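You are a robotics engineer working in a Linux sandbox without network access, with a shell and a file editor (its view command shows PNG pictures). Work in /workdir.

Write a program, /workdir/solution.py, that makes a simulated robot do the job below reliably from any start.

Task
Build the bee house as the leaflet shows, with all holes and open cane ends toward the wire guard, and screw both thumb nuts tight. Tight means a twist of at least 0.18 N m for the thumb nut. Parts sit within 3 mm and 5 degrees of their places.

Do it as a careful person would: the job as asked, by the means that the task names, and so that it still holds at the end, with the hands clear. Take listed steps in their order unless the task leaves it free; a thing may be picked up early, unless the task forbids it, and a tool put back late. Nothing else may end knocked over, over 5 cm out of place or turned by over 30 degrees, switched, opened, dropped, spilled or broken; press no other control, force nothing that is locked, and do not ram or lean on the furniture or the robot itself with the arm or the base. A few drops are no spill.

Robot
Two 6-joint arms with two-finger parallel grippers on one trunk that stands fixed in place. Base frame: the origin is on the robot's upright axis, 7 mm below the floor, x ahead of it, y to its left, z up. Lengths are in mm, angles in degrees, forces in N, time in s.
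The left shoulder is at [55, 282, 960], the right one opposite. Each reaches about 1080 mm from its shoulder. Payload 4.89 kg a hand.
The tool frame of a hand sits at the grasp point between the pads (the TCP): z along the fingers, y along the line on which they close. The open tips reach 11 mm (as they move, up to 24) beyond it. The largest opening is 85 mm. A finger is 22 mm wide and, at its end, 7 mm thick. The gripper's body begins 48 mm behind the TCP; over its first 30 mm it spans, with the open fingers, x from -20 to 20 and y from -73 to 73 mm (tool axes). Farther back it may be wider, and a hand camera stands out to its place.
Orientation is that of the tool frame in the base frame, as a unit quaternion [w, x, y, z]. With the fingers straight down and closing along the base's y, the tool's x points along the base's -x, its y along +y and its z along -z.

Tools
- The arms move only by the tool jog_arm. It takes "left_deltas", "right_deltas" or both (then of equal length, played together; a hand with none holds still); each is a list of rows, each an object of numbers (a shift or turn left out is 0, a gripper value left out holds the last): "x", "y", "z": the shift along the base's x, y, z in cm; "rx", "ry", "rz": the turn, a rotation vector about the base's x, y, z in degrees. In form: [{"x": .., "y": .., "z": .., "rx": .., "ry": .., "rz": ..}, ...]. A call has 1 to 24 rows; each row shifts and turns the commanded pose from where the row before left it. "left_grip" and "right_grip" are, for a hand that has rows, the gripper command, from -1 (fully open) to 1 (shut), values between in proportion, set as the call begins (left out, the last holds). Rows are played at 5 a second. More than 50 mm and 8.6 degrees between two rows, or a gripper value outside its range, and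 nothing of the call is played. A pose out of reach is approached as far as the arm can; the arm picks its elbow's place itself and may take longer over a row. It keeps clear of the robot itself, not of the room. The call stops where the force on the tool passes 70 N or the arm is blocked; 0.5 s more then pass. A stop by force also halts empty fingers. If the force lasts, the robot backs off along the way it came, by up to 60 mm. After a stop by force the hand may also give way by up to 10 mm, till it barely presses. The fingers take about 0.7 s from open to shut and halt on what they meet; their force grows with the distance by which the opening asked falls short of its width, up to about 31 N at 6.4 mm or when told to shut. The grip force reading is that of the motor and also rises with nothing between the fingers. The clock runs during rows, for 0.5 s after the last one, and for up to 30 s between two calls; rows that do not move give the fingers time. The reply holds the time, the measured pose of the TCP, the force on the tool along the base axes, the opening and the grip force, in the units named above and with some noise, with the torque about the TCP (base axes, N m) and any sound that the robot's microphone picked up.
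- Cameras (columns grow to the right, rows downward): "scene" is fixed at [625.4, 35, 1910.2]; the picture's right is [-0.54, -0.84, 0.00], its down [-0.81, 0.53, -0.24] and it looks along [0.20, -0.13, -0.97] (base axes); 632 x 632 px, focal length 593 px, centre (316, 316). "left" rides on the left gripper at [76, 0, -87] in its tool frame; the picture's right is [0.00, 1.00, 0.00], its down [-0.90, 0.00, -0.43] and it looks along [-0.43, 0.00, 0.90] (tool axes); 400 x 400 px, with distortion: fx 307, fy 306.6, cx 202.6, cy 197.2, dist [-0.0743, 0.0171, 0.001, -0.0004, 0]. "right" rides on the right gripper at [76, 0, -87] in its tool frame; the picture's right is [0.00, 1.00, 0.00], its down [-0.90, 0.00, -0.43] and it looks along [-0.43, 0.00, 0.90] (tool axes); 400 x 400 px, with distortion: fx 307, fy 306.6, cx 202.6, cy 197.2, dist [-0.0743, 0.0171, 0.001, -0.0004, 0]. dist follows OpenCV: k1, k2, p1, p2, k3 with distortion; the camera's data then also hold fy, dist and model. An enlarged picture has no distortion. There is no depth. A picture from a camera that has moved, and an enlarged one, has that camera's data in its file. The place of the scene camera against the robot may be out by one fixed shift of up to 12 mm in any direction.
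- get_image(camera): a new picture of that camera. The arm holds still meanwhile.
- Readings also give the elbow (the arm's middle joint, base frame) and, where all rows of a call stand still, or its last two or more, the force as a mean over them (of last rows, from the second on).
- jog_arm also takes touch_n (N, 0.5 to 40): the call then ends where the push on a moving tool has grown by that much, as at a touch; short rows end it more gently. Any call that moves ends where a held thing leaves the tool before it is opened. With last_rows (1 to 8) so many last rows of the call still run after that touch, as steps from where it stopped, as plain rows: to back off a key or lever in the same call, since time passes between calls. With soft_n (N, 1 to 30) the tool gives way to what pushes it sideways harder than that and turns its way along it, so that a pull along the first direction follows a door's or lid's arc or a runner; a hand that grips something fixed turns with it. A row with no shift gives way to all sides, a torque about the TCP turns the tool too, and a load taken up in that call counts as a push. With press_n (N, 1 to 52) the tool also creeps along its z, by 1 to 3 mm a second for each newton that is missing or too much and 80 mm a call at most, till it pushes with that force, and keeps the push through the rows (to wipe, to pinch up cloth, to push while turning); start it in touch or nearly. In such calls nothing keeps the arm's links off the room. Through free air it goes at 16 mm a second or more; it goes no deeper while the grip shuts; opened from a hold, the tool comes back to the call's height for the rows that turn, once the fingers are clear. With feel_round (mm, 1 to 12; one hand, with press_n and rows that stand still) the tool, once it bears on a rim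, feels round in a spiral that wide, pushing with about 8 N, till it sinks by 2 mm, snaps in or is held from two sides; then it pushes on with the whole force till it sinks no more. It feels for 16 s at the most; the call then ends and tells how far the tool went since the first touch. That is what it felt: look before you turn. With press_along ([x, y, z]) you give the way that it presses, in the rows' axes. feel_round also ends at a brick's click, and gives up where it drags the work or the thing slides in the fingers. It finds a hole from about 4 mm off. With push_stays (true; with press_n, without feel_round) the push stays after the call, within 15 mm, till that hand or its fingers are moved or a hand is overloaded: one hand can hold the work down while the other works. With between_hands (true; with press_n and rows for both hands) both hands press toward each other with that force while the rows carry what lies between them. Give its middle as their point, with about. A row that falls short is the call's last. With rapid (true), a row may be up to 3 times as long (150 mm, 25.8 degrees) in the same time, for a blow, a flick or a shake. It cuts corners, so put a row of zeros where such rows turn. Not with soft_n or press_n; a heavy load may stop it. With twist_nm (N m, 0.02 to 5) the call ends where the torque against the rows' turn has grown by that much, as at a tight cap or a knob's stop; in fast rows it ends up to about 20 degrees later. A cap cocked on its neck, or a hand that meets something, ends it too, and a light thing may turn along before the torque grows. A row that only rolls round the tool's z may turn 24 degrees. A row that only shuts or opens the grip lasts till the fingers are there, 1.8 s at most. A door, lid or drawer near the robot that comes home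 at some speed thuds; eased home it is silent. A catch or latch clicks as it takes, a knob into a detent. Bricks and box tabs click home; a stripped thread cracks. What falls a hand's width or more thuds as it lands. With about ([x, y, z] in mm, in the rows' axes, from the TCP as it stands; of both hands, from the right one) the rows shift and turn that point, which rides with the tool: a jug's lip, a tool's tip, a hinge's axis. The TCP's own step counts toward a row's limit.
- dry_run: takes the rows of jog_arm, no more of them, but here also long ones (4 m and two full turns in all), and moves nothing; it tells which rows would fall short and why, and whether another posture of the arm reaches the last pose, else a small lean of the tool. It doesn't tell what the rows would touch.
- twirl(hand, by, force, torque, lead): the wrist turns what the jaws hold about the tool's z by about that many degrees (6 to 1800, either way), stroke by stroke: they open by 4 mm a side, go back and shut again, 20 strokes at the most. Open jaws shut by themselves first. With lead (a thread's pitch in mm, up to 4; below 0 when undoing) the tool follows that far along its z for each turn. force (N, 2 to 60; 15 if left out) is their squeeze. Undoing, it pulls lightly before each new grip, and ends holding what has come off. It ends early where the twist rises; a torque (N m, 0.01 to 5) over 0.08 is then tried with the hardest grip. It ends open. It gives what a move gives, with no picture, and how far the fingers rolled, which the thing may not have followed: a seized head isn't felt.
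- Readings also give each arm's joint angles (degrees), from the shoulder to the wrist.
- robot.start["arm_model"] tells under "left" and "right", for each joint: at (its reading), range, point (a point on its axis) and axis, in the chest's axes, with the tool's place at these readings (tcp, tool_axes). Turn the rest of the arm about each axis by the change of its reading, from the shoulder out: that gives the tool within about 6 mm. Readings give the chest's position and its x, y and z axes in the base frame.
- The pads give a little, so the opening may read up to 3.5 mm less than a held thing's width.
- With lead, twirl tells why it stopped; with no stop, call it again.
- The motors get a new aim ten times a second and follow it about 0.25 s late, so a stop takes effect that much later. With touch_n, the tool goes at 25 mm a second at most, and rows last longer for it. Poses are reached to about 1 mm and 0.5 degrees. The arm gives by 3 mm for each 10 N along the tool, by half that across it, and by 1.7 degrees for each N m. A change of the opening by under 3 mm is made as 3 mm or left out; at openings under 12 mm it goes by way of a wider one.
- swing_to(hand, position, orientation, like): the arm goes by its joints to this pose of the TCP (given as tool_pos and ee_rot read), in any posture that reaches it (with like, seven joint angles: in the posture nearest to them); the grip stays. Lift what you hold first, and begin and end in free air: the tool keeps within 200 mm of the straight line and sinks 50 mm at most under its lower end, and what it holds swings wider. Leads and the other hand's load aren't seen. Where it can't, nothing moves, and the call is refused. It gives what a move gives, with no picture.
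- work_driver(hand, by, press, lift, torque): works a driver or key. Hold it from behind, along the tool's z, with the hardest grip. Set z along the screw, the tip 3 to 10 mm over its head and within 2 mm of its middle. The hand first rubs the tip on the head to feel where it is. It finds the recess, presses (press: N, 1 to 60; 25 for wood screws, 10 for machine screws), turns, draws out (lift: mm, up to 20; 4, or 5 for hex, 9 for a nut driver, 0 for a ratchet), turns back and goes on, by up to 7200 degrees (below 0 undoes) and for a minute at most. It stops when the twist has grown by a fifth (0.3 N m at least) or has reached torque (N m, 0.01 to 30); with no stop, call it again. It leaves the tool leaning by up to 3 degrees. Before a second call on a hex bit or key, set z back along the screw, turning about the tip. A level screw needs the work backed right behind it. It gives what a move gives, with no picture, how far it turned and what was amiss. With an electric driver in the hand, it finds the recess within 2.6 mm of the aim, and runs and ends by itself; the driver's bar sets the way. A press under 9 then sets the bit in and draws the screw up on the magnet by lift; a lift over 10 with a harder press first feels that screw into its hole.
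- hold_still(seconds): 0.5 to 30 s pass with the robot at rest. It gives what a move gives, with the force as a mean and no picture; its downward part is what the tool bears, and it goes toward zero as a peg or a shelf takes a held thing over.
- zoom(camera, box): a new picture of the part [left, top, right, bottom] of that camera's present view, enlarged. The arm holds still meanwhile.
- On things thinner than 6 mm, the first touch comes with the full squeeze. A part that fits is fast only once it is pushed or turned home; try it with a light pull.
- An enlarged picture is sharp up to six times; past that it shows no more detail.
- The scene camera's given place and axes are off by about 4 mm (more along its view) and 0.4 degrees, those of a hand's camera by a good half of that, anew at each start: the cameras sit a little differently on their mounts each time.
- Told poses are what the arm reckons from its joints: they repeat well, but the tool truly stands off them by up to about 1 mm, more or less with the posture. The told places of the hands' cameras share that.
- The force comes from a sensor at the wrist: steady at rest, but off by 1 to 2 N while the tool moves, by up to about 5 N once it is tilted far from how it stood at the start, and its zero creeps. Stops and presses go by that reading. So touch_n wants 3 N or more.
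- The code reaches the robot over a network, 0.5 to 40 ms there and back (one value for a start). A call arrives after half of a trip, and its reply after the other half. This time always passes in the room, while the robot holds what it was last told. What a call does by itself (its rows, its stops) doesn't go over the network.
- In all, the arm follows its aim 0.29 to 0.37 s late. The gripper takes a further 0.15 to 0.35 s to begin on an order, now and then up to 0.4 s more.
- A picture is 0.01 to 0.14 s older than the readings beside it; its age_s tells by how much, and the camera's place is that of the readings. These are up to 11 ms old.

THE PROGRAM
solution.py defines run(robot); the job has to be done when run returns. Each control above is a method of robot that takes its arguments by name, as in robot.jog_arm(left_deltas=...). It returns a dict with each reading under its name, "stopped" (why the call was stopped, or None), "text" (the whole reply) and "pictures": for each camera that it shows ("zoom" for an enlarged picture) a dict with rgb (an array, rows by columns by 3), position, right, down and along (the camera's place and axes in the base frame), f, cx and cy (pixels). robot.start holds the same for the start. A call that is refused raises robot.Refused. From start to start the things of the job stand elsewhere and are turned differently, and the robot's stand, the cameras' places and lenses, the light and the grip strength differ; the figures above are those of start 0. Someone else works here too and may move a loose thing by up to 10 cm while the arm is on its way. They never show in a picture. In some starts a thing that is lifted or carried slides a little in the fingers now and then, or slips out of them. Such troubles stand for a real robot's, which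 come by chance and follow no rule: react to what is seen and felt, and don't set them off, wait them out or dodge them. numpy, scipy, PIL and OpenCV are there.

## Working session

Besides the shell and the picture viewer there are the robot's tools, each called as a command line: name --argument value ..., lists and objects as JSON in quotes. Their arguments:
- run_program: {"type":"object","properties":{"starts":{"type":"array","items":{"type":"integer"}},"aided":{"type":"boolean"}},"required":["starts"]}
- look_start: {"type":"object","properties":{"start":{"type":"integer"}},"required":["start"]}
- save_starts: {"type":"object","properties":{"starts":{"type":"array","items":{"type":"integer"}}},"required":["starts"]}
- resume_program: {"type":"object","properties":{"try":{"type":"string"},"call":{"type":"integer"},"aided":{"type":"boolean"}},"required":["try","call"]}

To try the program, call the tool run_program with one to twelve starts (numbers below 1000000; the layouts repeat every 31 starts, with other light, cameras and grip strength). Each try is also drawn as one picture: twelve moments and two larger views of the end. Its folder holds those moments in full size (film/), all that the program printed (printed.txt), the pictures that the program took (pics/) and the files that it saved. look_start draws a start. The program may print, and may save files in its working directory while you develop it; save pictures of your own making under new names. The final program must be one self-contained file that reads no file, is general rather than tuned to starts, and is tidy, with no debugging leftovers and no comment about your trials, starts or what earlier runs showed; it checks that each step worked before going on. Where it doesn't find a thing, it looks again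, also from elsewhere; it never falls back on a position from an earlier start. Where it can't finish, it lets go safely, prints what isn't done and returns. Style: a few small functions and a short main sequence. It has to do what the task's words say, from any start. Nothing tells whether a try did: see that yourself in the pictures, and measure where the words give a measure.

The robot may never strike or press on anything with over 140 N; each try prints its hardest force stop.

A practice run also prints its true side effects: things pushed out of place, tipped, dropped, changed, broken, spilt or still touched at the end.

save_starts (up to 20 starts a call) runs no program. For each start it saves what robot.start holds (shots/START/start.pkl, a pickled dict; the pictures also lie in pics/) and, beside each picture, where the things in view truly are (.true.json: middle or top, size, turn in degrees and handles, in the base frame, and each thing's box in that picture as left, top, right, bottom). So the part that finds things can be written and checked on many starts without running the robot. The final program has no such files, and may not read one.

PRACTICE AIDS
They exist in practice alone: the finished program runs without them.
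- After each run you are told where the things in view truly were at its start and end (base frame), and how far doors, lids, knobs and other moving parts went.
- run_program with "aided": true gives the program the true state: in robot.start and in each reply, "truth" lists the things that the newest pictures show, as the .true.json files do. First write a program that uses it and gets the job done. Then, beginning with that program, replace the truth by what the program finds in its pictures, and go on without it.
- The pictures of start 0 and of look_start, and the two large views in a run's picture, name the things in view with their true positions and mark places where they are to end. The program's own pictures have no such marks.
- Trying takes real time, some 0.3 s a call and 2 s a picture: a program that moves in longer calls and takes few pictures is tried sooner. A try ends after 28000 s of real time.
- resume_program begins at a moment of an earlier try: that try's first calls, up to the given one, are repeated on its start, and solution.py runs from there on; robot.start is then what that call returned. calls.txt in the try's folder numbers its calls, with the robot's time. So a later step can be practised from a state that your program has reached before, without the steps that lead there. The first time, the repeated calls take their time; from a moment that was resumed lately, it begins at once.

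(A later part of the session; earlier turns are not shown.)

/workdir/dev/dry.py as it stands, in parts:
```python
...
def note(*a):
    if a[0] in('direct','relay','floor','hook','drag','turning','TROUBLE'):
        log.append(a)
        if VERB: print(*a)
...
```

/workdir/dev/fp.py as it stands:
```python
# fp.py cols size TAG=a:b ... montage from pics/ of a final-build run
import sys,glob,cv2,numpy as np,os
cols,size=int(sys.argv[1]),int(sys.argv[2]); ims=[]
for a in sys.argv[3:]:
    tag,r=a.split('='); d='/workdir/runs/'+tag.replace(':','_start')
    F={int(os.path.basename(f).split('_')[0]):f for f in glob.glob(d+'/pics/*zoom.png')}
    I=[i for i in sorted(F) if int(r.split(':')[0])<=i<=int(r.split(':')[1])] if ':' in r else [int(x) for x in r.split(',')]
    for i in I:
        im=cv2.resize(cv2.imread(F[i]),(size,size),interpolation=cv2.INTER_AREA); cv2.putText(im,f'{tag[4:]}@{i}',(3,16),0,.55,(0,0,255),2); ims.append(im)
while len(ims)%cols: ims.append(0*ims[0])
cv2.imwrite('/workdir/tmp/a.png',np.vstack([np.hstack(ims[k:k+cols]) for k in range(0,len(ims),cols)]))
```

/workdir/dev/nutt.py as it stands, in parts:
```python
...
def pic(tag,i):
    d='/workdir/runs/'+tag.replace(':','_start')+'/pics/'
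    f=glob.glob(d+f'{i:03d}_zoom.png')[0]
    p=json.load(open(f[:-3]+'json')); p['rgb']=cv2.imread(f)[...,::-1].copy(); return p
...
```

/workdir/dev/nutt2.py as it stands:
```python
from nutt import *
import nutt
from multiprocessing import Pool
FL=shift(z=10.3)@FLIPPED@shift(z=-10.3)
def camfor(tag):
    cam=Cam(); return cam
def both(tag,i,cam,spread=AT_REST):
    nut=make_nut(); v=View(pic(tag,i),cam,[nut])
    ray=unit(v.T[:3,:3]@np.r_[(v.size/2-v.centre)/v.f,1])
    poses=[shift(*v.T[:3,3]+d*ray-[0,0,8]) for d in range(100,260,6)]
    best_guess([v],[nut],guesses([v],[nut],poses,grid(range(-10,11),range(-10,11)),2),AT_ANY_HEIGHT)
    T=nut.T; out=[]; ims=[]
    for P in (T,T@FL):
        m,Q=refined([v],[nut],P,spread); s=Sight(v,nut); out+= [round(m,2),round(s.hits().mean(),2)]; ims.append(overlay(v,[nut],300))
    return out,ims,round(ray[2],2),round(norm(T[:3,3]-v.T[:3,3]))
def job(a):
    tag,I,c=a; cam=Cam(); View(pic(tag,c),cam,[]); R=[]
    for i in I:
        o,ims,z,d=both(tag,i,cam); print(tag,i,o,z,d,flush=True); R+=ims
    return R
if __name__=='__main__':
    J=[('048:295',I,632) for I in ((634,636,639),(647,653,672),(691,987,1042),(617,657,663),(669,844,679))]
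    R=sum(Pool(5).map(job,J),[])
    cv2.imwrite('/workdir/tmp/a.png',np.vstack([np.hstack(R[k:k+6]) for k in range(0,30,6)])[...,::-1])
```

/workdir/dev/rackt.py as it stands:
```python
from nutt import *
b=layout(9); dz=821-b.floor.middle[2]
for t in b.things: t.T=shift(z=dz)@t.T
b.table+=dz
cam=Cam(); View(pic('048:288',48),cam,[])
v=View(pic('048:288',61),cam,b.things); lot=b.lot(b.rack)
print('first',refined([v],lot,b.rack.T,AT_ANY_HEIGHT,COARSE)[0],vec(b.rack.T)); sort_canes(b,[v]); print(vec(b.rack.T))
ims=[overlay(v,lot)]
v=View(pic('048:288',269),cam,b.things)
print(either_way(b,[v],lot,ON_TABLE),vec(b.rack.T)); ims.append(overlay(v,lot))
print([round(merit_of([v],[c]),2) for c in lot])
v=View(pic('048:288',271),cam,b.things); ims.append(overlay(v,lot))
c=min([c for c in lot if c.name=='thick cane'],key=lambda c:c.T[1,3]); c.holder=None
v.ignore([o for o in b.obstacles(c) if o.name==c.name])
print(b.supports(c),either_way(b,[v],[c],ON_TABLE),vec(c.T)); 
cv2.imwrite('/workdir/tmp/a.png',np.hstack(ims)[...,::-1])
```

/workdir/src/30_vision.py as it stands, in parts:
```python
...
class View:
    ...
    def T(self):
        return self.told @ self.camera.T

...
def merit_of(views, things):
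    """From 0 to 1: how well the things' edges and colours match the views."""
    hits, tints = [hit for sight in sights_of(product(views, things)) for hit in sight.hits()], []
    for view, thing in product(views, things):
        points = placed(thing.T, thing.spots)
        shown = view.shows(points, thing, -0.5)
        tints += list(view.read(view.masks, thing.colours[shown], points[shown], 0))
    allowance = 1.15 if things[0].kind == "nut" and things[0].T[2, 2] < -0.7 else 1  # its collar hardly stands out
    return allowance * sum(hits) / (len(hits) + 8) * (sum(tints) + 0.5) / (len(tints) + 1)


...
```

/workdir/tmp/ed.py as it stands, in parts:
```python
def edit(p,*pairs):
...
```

View /workdir/tmp/a.png

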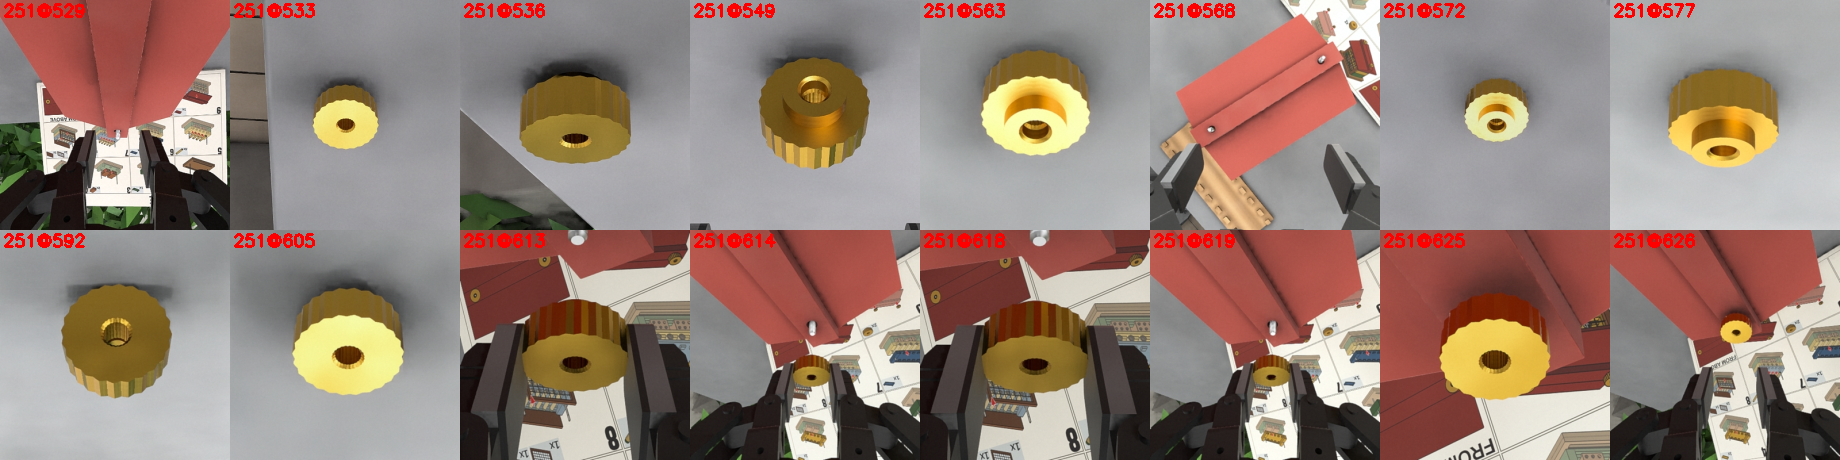

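```bash
cd /workdir/tmp; python - <<'E'
from ed import edit
edit('30_vision.py','''    allowance = 1.15 if things[0].kind == "nut" and things[0].T[2, 2] < -0.7 else 1  # its collar hardly stands out
''','''    collar = things[0].kind == "nut" and any((inv(things[0].T) @ view.T)[2, 3] < -50 for view in views)
    allowance = 1.15 if collar else 1  # a nut's collar hardly stands out against the face behind it
''')
E
cd ../dev; python nutt2.py | sed 's/np.float64//g' | sort -k2 -n; python rackt.py | tail -6 | cut -c1-150; cd ..; dev/build.sh final; python dev/unused.py; awk 'length>120' solution.py; grep -c "note(" solution.py; cp solution.py tmp/solution_053.py; rm -rf tmp/src_053; cp -r src tmp/src_053
```

```text
048:295 617 [(0.71), (0.85), (0.48), (0.48)] -0.72 166
048:295 634 [(0.75), (0.92), (0.72), (0.72)] -1.0 211
048:295 636 [(0.67), (0.8), (0.76), (0.77)] -0.78 209
048:295 639 [(0.71), (0.86), (0.84), (0.86)] -0.74 167
048:295 647 [(0.65), (0.77), (0.9), (0.91)] -0.55 137
048:295 653 [(0.72), (0.87), (0.8), (0.81)] -0.72 169
048:295 657 [(0.73), (0.88), (0.42), (0.42)] -0.82 173
048:295 663 [(0.82), (0.98), (0.5), (0.51)] -0.69 138
048:295 669 [(0.75), (0.9), (0.52), (0.52)] -0.82 172
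048:295 672 [(0.72), (0.87), (0.82), (0.82)] -0.73 171
048:295 679 [(0.74), (0.89), (0.72), (0.72)] -0.99 212
048:295 691 [(0.59), (0.71), (0.84), (0.85)] -0.61 156
048:295 844 [(0.79), (0.95), (0.45), (0.45)] -0.89 178
048:295 987 [(0.69), (0.83), (0.77), (0.78)] -0.73 169
048:295 1042 [(0.74), (0.88), (0.83), (0.83)] -0.73 170
[753.95 -77.16 733.89  -0.    -0.   -77.59]
either [0.5]
0.5005015959872321 [739.88 -92.94 733.89  -0.    -0.   -71.26]
[np.float64(0.44), np.float64(0.51), np.float64(0.35), np.float64(0.19), np.float64(0.39), np.float64(0.43), np.float64(0.54), np.float64(0.84), np.fl
either [0.87 0.69 0.69 0.59 0.69 0.53 0.86 0.53 0.86]
True 0.8676532769556026 [ 772.52 -188.59  748.89   -0.     -0.    -70.77]
1935 solution.py
unused run
long fit 24
0
```

run_program --starts '[319,326,291,292,294,297,298,300,301,302,303,304]'

```text
start 319: the program ran to its end; ended at 2077 s after 886 calls; force stops 0; side effects: none; picture: runs/053_start319/film.png
truly, at the start (base frame, mm): bee house floor middle [904.0, -1.0, 827.0], turned -78.0 degrees; nest tray middle [800.0, 231.0, 760.0], turned -74.0 degrees; drilled block middle [1032.0, -460.0, 755.0], turned -25.0 degrees; drilled block middle [833.0, -405.0, 755.0], turned -47.0 degrees; nest tray middle [938.0, 261.0, 753.0], turned -79.0 degrees; thick bamboo cane middle [733.0, 17.0, 753.0], turned -78.0 degrees; thick bamboo cane middle [747.0, -47.0, 753.0], turned -78.0 degrees; thick bamboo cane middle [761.0, -112.0, 753.0], turned 102.0 degrees; thick bamboo cane middle [776.0, -180.0, 753.0], turned -78.0 degrees; nest tray middle [665.0, 205.0, 751.0], turned -75.0 degrees; thin bamboo cane middle [727.0, 47.0, 751.0], turned -78.0 degrees; thin bamboo cane middle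 [741.0, -18.0, 751.0], turned 102.0 degrees; thin bamboo cane middle [755.0, -82.0, 751.0], turned -78.0 degrees; thin bamboo cane middle [769.0, -147.0, 751.0], turned -78.0 degrees; thin bamboo cane middle [783.0, -211.0, 751.0], turned -78.0 degrees; back panel middle [818.0, 468.0, 800.0], turned -5.0 degrees
truly, at the end (base frame, mm): bee house floor middle [903.0, -2.0, 827.0], turned -79.0 degrees; nest tray middle [902.0, -2.0, 784.0], turned -79.0 degrees; nest tray middle [903.0, -2.0, 821.0], turned -79.0 degrees; nest tray middle [903.0, -2.0, 849.0], turned -79.0 degrees; back panel middle [960.0, 9.0, 806.0], turned -79.0 degrees; wire guard middle [847.0, -13.0, 806.0], turned -79.0 degrees; bee house roof middle [903.0, -2.0, 882.0], turned -79.0 degrees; thumb nut middle [921.0, -92.0, 911.0], turned 91.0 degrees; thumb nut middle [886.0, 87.0, 911.0], turned 136.0 degrees; lavender marker middle [546.0, 846.0, 765.0], turned -76.0 degrees
The bee house is built and both thumb nuts are tight.

start 326: the program ran to its end; ended at 1931 s after 852 calls; force stops 0; side effects: none; picture: runs/053_start326/film.png
truly, at the start (base frame, mm): bee house floor middle [922.0, -174.0, 823.0], turned 78.0 degrees; nest tray middle [871.0, 112.0, 756.0], turned -104.0 degrees; drilled block middle [726.0, -633.0, 751.0], turned -46.0 degrees; drilled block middle [610.0, -528.0, 751.0], turned 85.0 degrees; nest tray middle [1004.0, 77.0, 749.0], turned -96.0 degrees; thick bamboo cane middle [694.0, -32.0, 749.0], turned -94.0 degrees; thick bamboo cane middle [690.0, -98.0, 749.0], turned -94.0 degrees; thick bamboo cane middle [686.0, -164.0, 749.0], turned 86.0 degrees; thick bamboo cane middle [682.0, -233.0, 749.0],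 turned -94.0 degrees; nest tray middle [749.0, 179.0, 747.0], turned -108.0 degrees; thin bamboo cane middle [696.0, -2.0, 747.0], turned -94.0 degrees; thin bamboo cane middle [692.0, -68.0, 747.0], turned 86.0 degrees; thin bamboo cane middle [688.0, -133.0, 747.0], turned -94.0 degrees; thin bamboo cane middle [684.0, -199.0, 747.0], turned -94.0 degrees; thin bamboo cane middle [680.0, -265.0, 747.0], turned -94.0 degrees; back panel middle [996.0, 325.0, 796.0], turned -36.0 degrees
truly, at the end (base frame, mm): bee house floor middle [921.0, -171.0, 823.0], turned 78.0 degrees; nest tray middle [921.0, -171.0, 780.0], turned -102.0 degrees; nest tray middle [921.0, -170.0, 817.0], turned -102.0 degrees; thick bamboo cane middle [918.0, -188.0, 819.0], turned -102.0 degrees; thick bamboo cane middle [924.0, -153.0, 819.0], turned -102.0 degrees; thick bamboo cane middle [911.0, -222.0, 819.0], turned -102.0 degrees; nest tray middle [921.0, -170.0, 845.0], turned -102.0 degrees; thin bamboo cane middle [915.0, -198.0, 847.0], turned -102.0 degrees; thin bamboo cane middle [909.0, -227.0, 847.0], turned -102.0 degrees; thin bamboo cane middle [921.0, -171.0, 847.0], turned -102.0 degrees; back panel middle [978.0, -183.0, 802.0], turned 78.0 degrees; wire guard middle [864.0, -160.0, 802.0], turned 78.0 degrees; bee house roof middle [922.0, -170.0, 878.0], turned 78.0 degrees; thumb nut middle [939.0, -82.0, 907.0], turned -43.0 degrees; thumb nut middle [903.0, -260.0, 907.0], turned 126.0 degrees
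The bee house is built and both thumb nuts are tight.

start 291: the program ran to its end; ended at 2392 s after 1006 calls; force stops 0; side effects: none; picture: runs/053_start291/film.png
truly, at the start (base frame, mm): bee house floor middle [878.0, 19.0, 835.0], turned -172.0 degrees; nest tray middle [795.0, 237.0, 768.0], turned -84.0 degrees; drilled block middle [713.0, -378.0, 763.0], turned -115.0 degrees; drilled block middle [816.0, -486.0, 763.0], turned 138.0 degrees; nest tray middle [937.0, 294.0, 761.0], turned -84.0 degrees; thick bamboo cane middle [674.0, 18.0, 761.0], turned -85.0 degrees; thick bamboo cane middle [679.0, -48.0, 761.0], turned -85.0 degrees; thick bamboo cane middle [685.0, -113.0, 761.0], turned 95.0 degrees; thick bamboo cane middle [691.0, -183.0, 761.0], turned -85.0 degrees; nest tray middle [665.0, 225.0, 759.0], turned -78.0 degrees; thin bamboo cane middle [671.0, 48.0, 759.0], turned -85.0 degrees; thin bamboo cane middle [677.0, -17.0, 759.0], turned 95.0 degrees; thin bamboo cane middle [682.0, -83.0, 759.0], turned -85.0 degrees; thin bamboo cane middle [688.0, -149.0, 759.0], turned -85.0 degrees; thin bamboo cane middle [694.0, -215.0, 759.0], turned -85.0 degrees; back panel middle [716.0, 440.0, 808.0], turned 4.0 degrees
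truly, at the end (base frame, mm): bee house floor middle [877.0, 20.0, 835.0], turned -173.0 degrees; nest tray middle [878.0, 21.0, 792.0], turned -173.0 degrees; nest tray middle [878.0, 21.0, 829.0], turned -173.0 degrees; nest tray middle [876.0, 20.0, 857.0], turned -173.0 degrees; back panel middle [885.0, -37.0, 814.0], turned 7.0 degrees; wire guard middle [870.0, 78.0, 814.0], turned 8.0 degrees; bee house roof middle [877.0, 20.0, 890.0], turned 7.0 degrees; thumb nut middle [968.0, 32.0, 919.0], turned 156.0 degrees; thumb nut middle [787.0, 9.0, 919.0], turned -177.0 degrees; panel stand middle [717.0, 418.0, 756.0], turned -86.0 degrees
At the drilled block: something slipped out of the right hand.
At the blue tray: the blue tray is not where it was.
At the blue tray: something slipped out of the left hand.
At the thin cane: something slipped out of the left hand.
The bee house is built and both thumb nuts are tight.

start 292: the program ran to its end; ended at 1874 s after 871 calls; force stops 0; side effects: none; picture: runs/053_start292/film.png
truly, at the start (base frame, mm): bee house floor middle [925.0, -222.0, 834.0], turned 86.0 degrees; nest tray middle [859.0, 115.0, 767.0], turned -95.0 degrees; drilled block middle [663.0, -374.0, 762.0], turned -84.0 degrees; drilled block middle [675.0, -464.0, 762.0], turned -98.0 degrees; nest tray middle [981.0, 72.0, 760.0], turned -100.0 degrees; thick bamboo cane middle [753.0, -64.0, 760.0], turned -96.0 degrees; thick bamboo cane middle [746.0, -129.0, 760.0], turned -96.0 degrees; thick bamboo cane middle [739.0, -195.0, 760.0], turned 84.0 degrees; thick bamboo cane middle [731.0, -264.0, 760.0], turned -96.0 degrees; nest tray middle [730.0, 124.0, 758.0], turned -100.0 degrees; thin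 bamboo cane middle [756.0, -34.0, 758.0], turned -96.0 degrees; thin bamboo cane middle [749.0, -99.0, 758.0], turned 84.0 degrees; thin bamboo cane middle [742.0, -165.0, 758.0], turned -96.0 degrees; thin bamboo cane middle [735.0, -230.0, 758.0], turned -96.0 degrees; thin bamboo cane middle [728.0, -296.0, 758.0], turned -96.0 degrees; back panel middle [843.0, 341.0, 807.0], turned 5.0 degrees
truly, at the end (base frame, mm): bee house floor middle [890.0, -217.0, 834.0], turned 75.0 degrees; nest tray middle [889.0, -217.0, 791.0], turned -105.0 degrees; nest tray middle [890.0, -217.0, 828.0], turned -105.0 degrees; thick bamboo cane middle [885.0, -233.0, 830.0], turned -105.0 degrees; thick bamboo cane middle [894.0, -200.0, 830.0], turned -105.0 degrees; nest tray middle [890.0, -217.0, 856.0], turned -105.0 degrees; thin bamboo cane middle [882.0, -244.0, 858.0], turned -105.0 degrees; thin bamboo cane middle [875.0, -272.0, 858.0], turned -105.0 degrees; back panel middle [946.0, -233.0, 813.0], turned 75.0 degrees; wire guard middle [834.0, -202.0, 813.0], turned 75.0 degrees; bee house roof middle [890.0, -217.0, 889.0], turned -105.0 degrees; thumb nut middle [913.0, -130.0, 918.0], turned -92.0 degrees; thumb nut middle [866.0, -305.0, 918.0], turned 102.0 degrees
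The bee house is built and both thumb nuts are tight.

start 294: the program ran to its end; ended at 2424 s after 997 calls; force stops 0; side effects: none; picture: runs/053_start294/film.png
truly, at the start (base frame, mm): bee house floor middle [919.0, 35.0, 832.0], turned -162.0 degrees; nest tray middle [806.0, 292.0, 765.0], turned -85.0 degrees; drilled block middle [805.0, -195.0, 760.0], turned 100.0 degrees; drilled block middle [763.0, -346.0, 760.0], turned 148.0 degrees; nest tray middle [951.0, 272.0, 758.0], turned -76.0 degrees; thick bamboo cane middle [704.0, 104.0, 758.0], turned -81.0 degrees; thick bamboo cane middle [714.0, 39.0, 758.0], turned -81.0 degrees; thick bamboo cane middle [724.0, -26.0, 758.0], turned 99.0 degrees; thick bamboo cane middle [735.0, -95.0, 758.0], turned -81.0 degrees; nest tray middle [671.0, 299.0, 755.0], turned -81.0 degrees; thin bamboo cane middle [699.0, 134.0, 755.0], turned -81.0 degrees; thin bamboo cane middle [709.0, 69.0, 755.0], turned 99.0 degrees; thin bamboo cane middle [719.0, 4.0, 755.0], turned -81.0 degrees; thin bamboo cane middle [730.0, -62.0, 755.0], turned -81.0 degrees; thin bamboo cane middle [740.0, -127.0, 755.0], turned -81.0 degrees; back panel middle [830.0, 533.0, 804.0], turned -14.0 degrees
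truly, at the end (base frame, mm): bee house floor middle [897.0, 59.0, 832.0], turned -163.0 degrees; nest tray middle [897.0, 59.0, 789.0], turned -163.0 degrees; nest tray middle [897.0, 59.0, 826.0], turned -163.0 degrees; thick bamboo cane middle [947.0, 74.0, 828.0], turned -163.0 degrees; nest tray middle [897.0, 59.0, 853.0], turned -163.0 degrees; thin bamboo cane middle [952.0, 77.0, 855.0], turned -163.0 degrees; back panel middle [913.0, 2.0, 810.0], turned 17.0 degrees; wire guard middle [881.0, 114.0, 810.0], turned 17.0 degrees; bee house roof middle [897.0, 59.0, 887.0], turned 17.0 degrees; thumb nut middle [984.0, 85.0, 915.0], turned 175.0 degrees; thumb nut middle [810.0, 32.0, 915.0], turned -175.0 degrees
At the green tray: something slipped out of the left hand.
At the thin cane: something slipped out of the right hand.
At the wire guard: something slipped out of the left hand.
The bee house is built and both thumb nuts are tight.

start 297: the program ran to its end; ended at 1908 s after 857 calls; force stops 0; side effects: none; picture: runs/053_start297/film.png
truly, at the start (base frame, mm): bee house floor middle [838.0, -304.0, 824.0], turned -177.0 degrees; nest tray middle [808.0, 18.0, 758.0], turned -96.0 degrees; drilled block middle [559.0, -428.0, 753.0], turned 67.0 degrees; drilled block middle [596.0, -562.0, 753.0], turned -10.0 degrees; nest tray middle [946.0, -38.0, 751.0], turned -103.0 degrees; thick bamboo cane middle [661.0, -137.0, 751.0], turned -101.0 degrees; thick bamboo cane middle [648.0, -202.0, 751.0], turned -101.0 degrees; thick bamboo cane middle [635.0, -267.0, 751.0], turned 79.0 degrees; thick bamboo cane middle [621.0, -335.0, 751.0], turned -101.0 degrees; nest tray middle [680.0, 92.0, 748.0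], turned -102.0 degrees; thin bamboo cane middle [667.0, -108.0, 748.0], turned -101.0 degrees; thin bamboo cane middle [654.0, -172.0, 748.0], turned 79.0 degrees; thin bamboo cane middle [641.0, -237.0, 748.0], turned -101.0 degrees; thin bamboo cane middle [628.0, -302.0, 748.0], turned -101.0 degrees; thin bamboo cane middle [615.0, -366.0, 748.0], turned -101.0 degrees; back panel middle [986.0, 194.0, 797.0], turned -16.0 degrees
truly, at the end (base frame, mm): bee house floor middle [835.0, -303.0, 824.0], turned -177.0 degrees; nest tray middle [836.0, -302.0, 782.0], turned -177.0 degrees; nest tray middle [836.0, -302.0, 819.0], turned -177.0 degrees; nest tray middle [835.0, -302.0, 846.0], turned -177.0 degrees; thin bamboo cane middle [893.0, -299.0, 848.0], turned -177.0 degrees; back panel middle [839.0, -361.0, 803.0], turned 3.0 degrees; wire guard middle [832.0, -245.0, 803.0], turned 3.0 degrees; bee house roof middle [835.0, -303.0, 880.0], turned 3.0 degrees; thumb nut middle [745.0, -308.0, 908.0], turned 70.0 degrees; thumb nut middle [926.0, -298.0, 908.0], turned -83.0 degrees; cane board middle [640.0, -240.0, 741.0], turned -101.0 degrees
The bee house is built and both thumb nuts are tight.

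start 298: the program ran to its end; ended at 2008 s after 859 calls; force stops 0; side effects: none; picture: runs/053_start298/film.png
truly, at the start (base frame, mm): bee house floor middle [840.0, -240.0, 829.0], turned -109.0 degrees; nest tray middle [832.0, 26.0, 762.0], turned -98.0 degrees; drilled block middle [672.0, -434.0, 757.0], turned -81.0 degrees; drilled block middle [689.0, -585.0, 757.0], turned 11.0 degrees; nest tray middle [964.0, 13.0, 755.0], turned -93.0 degrees; thick bamboo cane middle [684.0, -111.0, 755.0], turned -96.0 degrees; thick bamboo cane middle [677.0, -177.0, 755.0], turned -96.0 degrees; thick bamboo cane middle [670.0, -242.0, 755.0], turned 84.0 degrees; thick bamboo cane middle [662.0, -311.0, 755.0], turned -96.0 degrees; nest tray middle [708.0, 106.0, 752.0], turned -100.0 degrees; thin bamboo cane middle [687.0, -81.0, 752.0], turned -96.0 degrees; thin bamboo cane middle [680.0, -147.0, 752.0], turned 84.0 degrees; thin bamboo cane middle [673.0, -212.0, 752.0], turned -96.0 degrees; thin bamboo cane middle [666.0, -278.0, 752.0], turned -96.0 degrees; thin bamboo cane middle [659.0, -344.0, 752.0], turned -96.0 degrees; back panel middle [923.0, 271.0, 801.0], turned 11.0 degrees
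truly, at the end (base frame, mm): bee house floor middle [840.0, -239.0, 829.0], turned -109.0 degrees; nest tray middle [840.0, -239.0, 786.0], turned -109.0 degrees; drilled block middle [851.0, -205.0, 789.0], turned -109.0 degrees; drilled block middle [828.0, -273.0, 789.0], turned -109.0 degrees; nest tray middle [839.0, -239.0, 823.0], turned -108.0 degrees; thick bamboo cane middle [834.0, -256.0, 825.0], turned -108.0 degrees; nest tray middle [840.0, -239.0, 850.0], turned -108.0 degrees; thin bamboo cane middle [831.0, -266.0, 852.0], turned -108.0 degrees; thin bamboo cane middle [823.0, -294.0, 852.0], turned -108.0 degrees; back panel middle [894.0, -258.0, 807.0], turned -109.0 degrees; wire guard middle [785.0, -220.0, 807.0], turned 71.0 degrees; bee house roof middle [840.0, -239.0, 884.0], turned -109.0 degrees; thumb nut middle [811.0, -325.0, 912.0], turned -122.0 degrees; thumb nut middle [869.0, -153.0, 912.0], turned -65.0 degrees; cane board middle [673.0, -216.0, 745.0], turned -96.0 degrees
At the drilled block: something slipped out of the right hand.
At the back panel: something slipped out of the left hand.
The bee house is built and both thumb nuts are tight.

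start 300: the program ran to its end; ended at 1951 s after 858 calls; force stops 0; side effects: none; picture: runs/053_start300/film.png
truly, at the start (base frame, mm): bee house floor middle [878.0, 65.0, 837.0], turned -17.0 degrees; nest tray middle [759.0, 285.0, 771.0], turned -82.0 degrees; drilled block middle [710.0, -249.0, 766.0], turned -21.0 degrees; drilled block middle [810.0, -414.0, 766.0], turned 101.0 degrees; nest tray middle [915.0, 323.0, 764.0], turned -88.0 degrees; thick bamboo cane middle [641.0, 105.0, 764.0], turned -85.0 degrees; thick bamboo cane middle [648.0, 39.0, 764.0], turned -85.0 degrees; thick bamboo cane middle [654.0, -27.0, 764.0], turned 95.0 degrees; thick bamboo cane middle [660.0, -96.0, 764.0], turned -85.0 degrees; nest tray middle [621.0, 279.0, 761.0], turned -78.0 degrees; thin bamboo cane middle [639.0, 135.0, 761.0], turned -85.0 degrees; thin bamboo cane middle [645.0, 69.0, 761.0], turned 95.0 degrees; thin bamboo cane middle [651.0, 3.0, 761.0], turned -85.0 degrees; thin bamboo cane middle [657.0, -62.0, 761.0], turned -85.0 degrees; thin bamboo cane middle [663.0, -128.0, 761.0], turned -85.0 degrees; back panel middle [696.0, 524.0, 810.0], turned -21.0 degrees
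truly, at the end (base frame, mm): bee house floor middle [876.0, 65.0, 837.0], turned -17.0 degrees; nest tray middle [876.0, 65.0, 795.0], turned -17.0 degrees; nest tray middle [876.0, 65.0, 832.0], turned -17.0 degrees; thick bamboo cane middle [893.0, 60.0, 834.0], turned -17.0 degrees; nest tray middle [875.0, 65.0, 859.0], turned -17.0 degrees; thin bamboo cane middle [848.0, 74.0, 861.0], turned -17.0 degrees; back panel middle [894.0, 120.0, 816.0], turned -17.0 degrees; wire guard middle [858.0, 10.0, 816.0], turned -17.0 degrees; bee house roof middle [876.0, 65.0, 893.0], turned 162.0 degrees; thumb nut middle [789.0, 92.0, 921.0], turned -79.0 degrees; thumb nut middle [963.0, 38.0, 921.0], turned -78.0 degrees; panel stand middle [688.0, 503.0, 759.0], turned -111.0 degrees
The bee house is built and both thumb nuts are tight.

start 301: the program ran to its end; ended at 1842 s after 815 calls; force stops 0; side effects: none; picture: runs/053_start301/film.png
truly, at the start (base frame, mm): bee house floor middle [896.0, -125.0, 831.0], turned -94.0 degrees; nest tray middle [816.0, 141.0, 765.0], turned -88.0 degrees; drilled block middle [722.0, -345.0, 760.0], turned 117.0 degrees; drilled block middle [722.0, -503.0, 760.0], turned -69.0 degrees; nest tray middle [945.0, 147.0, 758.0], turned -93.0 degrees; thick bamboo cane middle [710.0, -32.0, 757.0], turned -88.0 degrees; thick bamboo cane middle [712.0, -98.0, 757.0], turned -88.0 degrees; thick bamboo cane middle [714.0, -164.0, 757.0], turned 92.0 degrees; thick bamboo cane middle [716.0, -233.0, 757.0], turned -88.0 degrees; nest tray middle [690.0, 149.0, 755.0], turned -88.0 degrees; thin bamboo cane middle [709.0, -2.0, 755.0], turned -88.0 degrees; thin bamboo cane middle [711.0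, -68.0, 755.0], turned 92.0 degrees; thin bamboo cane middle [713.0, -134.0, 755.0], turned -88.0 degrees; thin bamboo cane middle [715.0, -200.0, 755.0], turned -88.0 degrees; thin bamboo cane middle [717.0, -266.0, 755.0], turned -88.0 degrees; back panel middle [813.0, 343.0, 804.0], turned 5.0 degrees
truly, at the end (base frame, mm): bee house floor middle [895.0, -124.0, 831.0], turned -94.0 degrees; nest tray middle [894.0, -123.0, 789.0], turned -94.0 degrees; nest tray middle [894.0, -123.0, 826.0], turned -94.0 degrees; thick bamboo cane middle [893.0, -141.0, 828.0], turned -94.0 degrees; thick bamboo cane middle [895.0, -106.0, 827.0], turned -94.0 degrees; nest tray middle [895.0, -123.0, 853.0], turned -94.0 degrees; thin bamboo cane middle [892.0, -151.0, 855.0], turned -95.0 degrees; thin bamboo cane middle [889.0, -180.0, 855.0], turned -94.0 degrees; back panel middle [953.0, -127.0, 810.0], turned 86.0 degrees; wire guard middle [837.0, -119.0, 810.0], turned -94.0 degrees; bee house roof middle [895.0, -123.0, 886.0], turned 86.0 degrees; thumb nut middle [902.0, -33.0, 915.0], turned 37.0 degrees; thumb nut middle [888.0, -214.0, 915.0], turned -72.0 degrees
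The bee house is built and both thumb nuts are tight.

start 302: the program ran to its end; ended at 2118 s after 978 calls; force stops 0; side effects: none; picture: runs/053_start302/film.png
truly, at the start (base frame, mm): bee house floor middle [903.0, -406.0, 833.0], turned -92.0 degrees; nest tray middle [885.0, -82.0, 766.0], turned -100.0 degrees; drilled block middle [661.0, -792.0, 761.0], turned 165.0 degrees; drilled block middle [681.0, -579.0, 761.0], turned 170.0 degrees; nest tray middle [1016.0, -117.0, 759.0], turned -101.0 degrees; thick bamboo cane middle [748.0, -246.0, 759.0], turned -111.0 degrees; thick bamboo cane middle [723.0, -307.0, 759.0], turned -111.0 degrees; thick bamboo cane middle [699.0, -369.0, 759.0], turned 69.0 degrees; thick bamboo cane middle [674.0, -433.0, 759.0], turned -111.0 degrees; nest tray middle [754.0, -40.0, 756.0], turned -93.0 degrees; thin bamboo cane middle [759.0, -218.0, 756.0], turned -111.0 degrees; thin bamboo cane middle [735.0, -279.0, 756.0], turned 69.0 degrees; thin bamboo cane middle [710.0, -341.0, 756.0], turned -111.0 degrees; thin bamboo cane middle [686.0, -402.0, 756.0], turned -111.0 degrees; thin bamboo cane middle [662.0, -463.0, 756.0], turned -111.0 degrees; back panel middle [998.0, 132.0, 805.0], turned -41.0 degrees
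truly, at the end (base frame, mm): bee house floor middle [859.0, -404.0, 833.0], turned -115.0 degrees; nest tray middle [859.0, -404.0, 790.0], turned -115.0 degrees; nest tray middle [859.0, -403.0, 827.0], turned -115.0 degrees; nest tray middle [859.0, -404.0, 854.0], turned -115.0 degrees; thin bamboo cane middle [847.0, -430.0, 856.0], turned -115.0 degrees; back panel middle [912.0, -428.0, 811.0], turned 65.0 degrees; wire guard middle [808.0, -378.0, 811.0], turned 65.0 degrees; bee house roof middle [860.0, -403.0, 888.0], turned -115.0 degrees; thumb nut middle [821.0, -486.0, 916.0], turned -116.0 degrees; thumb nut middle [898.0, -321.0, 916.0], turned 105.0 degrees; cane board middle [711.0, -339.0, 749.0], turned -111.0 degrees
At the thin cane: something slipped out of the right hand.
The bee house is built and both thumb nuts are tight.

start 303: the program ran to its end; ended at 2276 s after 961 calls; force stops 0; side effects: none; picture: runs/053_start303/film.png
truly, at the start (base frame, mm): bee house floor middle [894.0, -333.0, 829.0], turned 174.0 degrees; nest tray middle [823.0, -105.0, 763.0], turned -91.0 degrees; drilled block middle [743.0, -542.0, 758.0], turned -95.0 degrees; drilled block middle [667.0, -650.0, 758.0], turned 98.0 degrees; nest tray middle [963.0, -116.0, 756.0], turned -91.0 degrees; thick bamboo cane middle [666.0, -217.0, 756.0], turned -94.0 degrees; thick bamboo cane middle [661.0, -283.0, 756.0], turned -94.0 degrees; thick bamboo cane middle [656.0, -349.0, 756.0], turned 86.0 degrees; thick bamboo cane middle [651.0, -418.0, 756.0], turned -94.0 degrees; nest tray middle [699.0, -23.0, 753.0], turned -94.0 degrees; thin bamboo cane middle [668.0, -187.0, 753.0], turned -94.0 degrees; thin bamboo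 cane middle [663.0, -253.0, 753.0], turned 86.0 degrees; thin bamboo cane middle [658.0, -318.0, 753.0], turned -94.0 degrees; thin bamboo cane middle [653.0, -384.0, 753.0], turned -94.0 degrees; thin bamboo cane middle [649.0, -450.0, 753.0], turned -94.0 degrees; back panel middle [814.0, 198.0, 802.0], turned -33.0 degrees
truly, at the end (base frame, mm): bee house floor middle [894.0, -332.0, 829.0], turned 174.0 degrees; nest tray middle [894.0, -332.0, 787.0], turned -6.0 degrees; nest tray middle [895.0, -332.0, 824.0], turned -6.0 degrees; nest tray middle [895.0, -332.0, 851.0], turned -6.0 degrees; thin bamboo cane middle [923.0, -335.0, 853.0], turned -6.0 degrees; back panel middle [900.0, -274.0, 808.0], turned -6.0 degrees; wire guard middle [888.0, -389.0, 808.0], turned -6.0 degrees; bee house roof middle [895.0, -332.0, 885.0], turned 174.0 degrees; thumb nut middle [984.0, -342.0, 913.0], turned -58.0 degrees; thumb nut middle [804.0, -322.0, 913.0], turned 13.0 degrees; cane board middle [659.0, -317.0, 746.0], turned -94.0 degrees
At the drilled block: something slipped out of the right hand.
At the roof: something slipped out of the right hand.
At the thumb nut: something slipped out of the right hand.
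At the thumb nut: the thumb nut is not where it was.
At the thumb nut: the thumb nut is not where it was.
At the thumb nut: the thumb nut is not where it was.
The bee house is built and both thumb nuts are tight.

start 304: the program ran to its end; ended at 2078 s after 871 calls; force stops 0; side effects: none; picture: runs/053_start304/film.png
truly, at the start (base frame, mm): bee house floor middle [860.0, -272.0, 822.0], turned 32.0 degrees; nest tray middle [789.0, -4.0, 755.0], turned -92.0 degrees; drilled block middle [734.0, -441.0, 750.0], turned 89.0 degrees; drilled block middle [618.0, -497.0, 750.0], turned -94.0 degrees; nest tray middle [936.0, -27.0, 748.0], turned -93.0 degrees; thick bamboo cane middle [618.0, -180.0, 748.0], turned -96.0 degrees; thick bamboo cane middle [611.0, -246.0, 748.0], turned -96.0 degrees; thick bamboo cane middle [604.0, -311.0, 748.0], turned 84.0 degrees; thick bamboo cane middle [596.0, -380.0, 748.0], turned -96.0 degrees; nest tray middle [654.0, -6.0, 745.0], turned -96.0 degrees; thin bamboo cane middle [621.0, -150.0, 745.0], turned -96.0 degrees; thin bamboo cane middle [614.0, -216.0, 745.0], turned 84.0 degrees; thin bamboo cane middle [607.0, -281.0, 745.0], turned -96.0 degrees; thin bamboo cane middle [600.0, -347.0, 745.0], turned -96.0 degrees; thin bamboo cane middle [592.0, -412.0, 745.0], turned -96.0 degrees; back panel middle [858.0, 229.0, 794.0], turned -42.0 degrees
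truly, at the end (base frame, mm): bee house floor middle [861.0, -272.0, 822.0], turned 32.0 degrees; nest tray middle [861.0, -272.0, 779.0], turned -148.0 degrees; nest tray middle [861.0, -273.0, 816.0], turned -148.0 degrees; nest tray middle [861.0, -273.0, 843.0], turned -148.0 degrees; back panel middle [890.0, -321.0, 800.0], turned 32.0 degrees; wire guard middle [830.0, -223.0, 800.0], turned 32.0 degrees; bee house roof middle [861.0, -272.0, 877.0], turned 32.0 degrees; thumb nut middle [938.0, -224.0, 905.0], turned -66.0 degrees; thumb nut middle [783.0, -320.0, 905.0], turned -2.0 degrees; cane board middle [607.0, -281.0, 738.0], turned -96.0 degrees; lavender marker middle [753.0, 653.0, 760.0], turned -96.0 degrees
At the green tray: the green tray is not where it was.
The bee house is built and both thumb nuts are tight.
```

```bash
cd /workdir; python dev/flayers.py 053 319 326 291 292 294 297; cp tmp/a.png tmp/l1.png; python dev/flayers.py 053 298 300 301 302 303 304; cp tmp/a.png tmp/l2.png; L=$(ls runs/053_start303/pics | grep zoom.png | sort -n | tail -40 | sed 's/_zoom.png//' | paste -sd,); python dev/fp.py 8 230 053:303=$L; cmp solution.py tmp/solution_053.py && echo same
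```

```text
/workdir/runs/053_start298 10 [144, 164, 202, 226, 250, 319, 344, 370, 394, 420]
same
```

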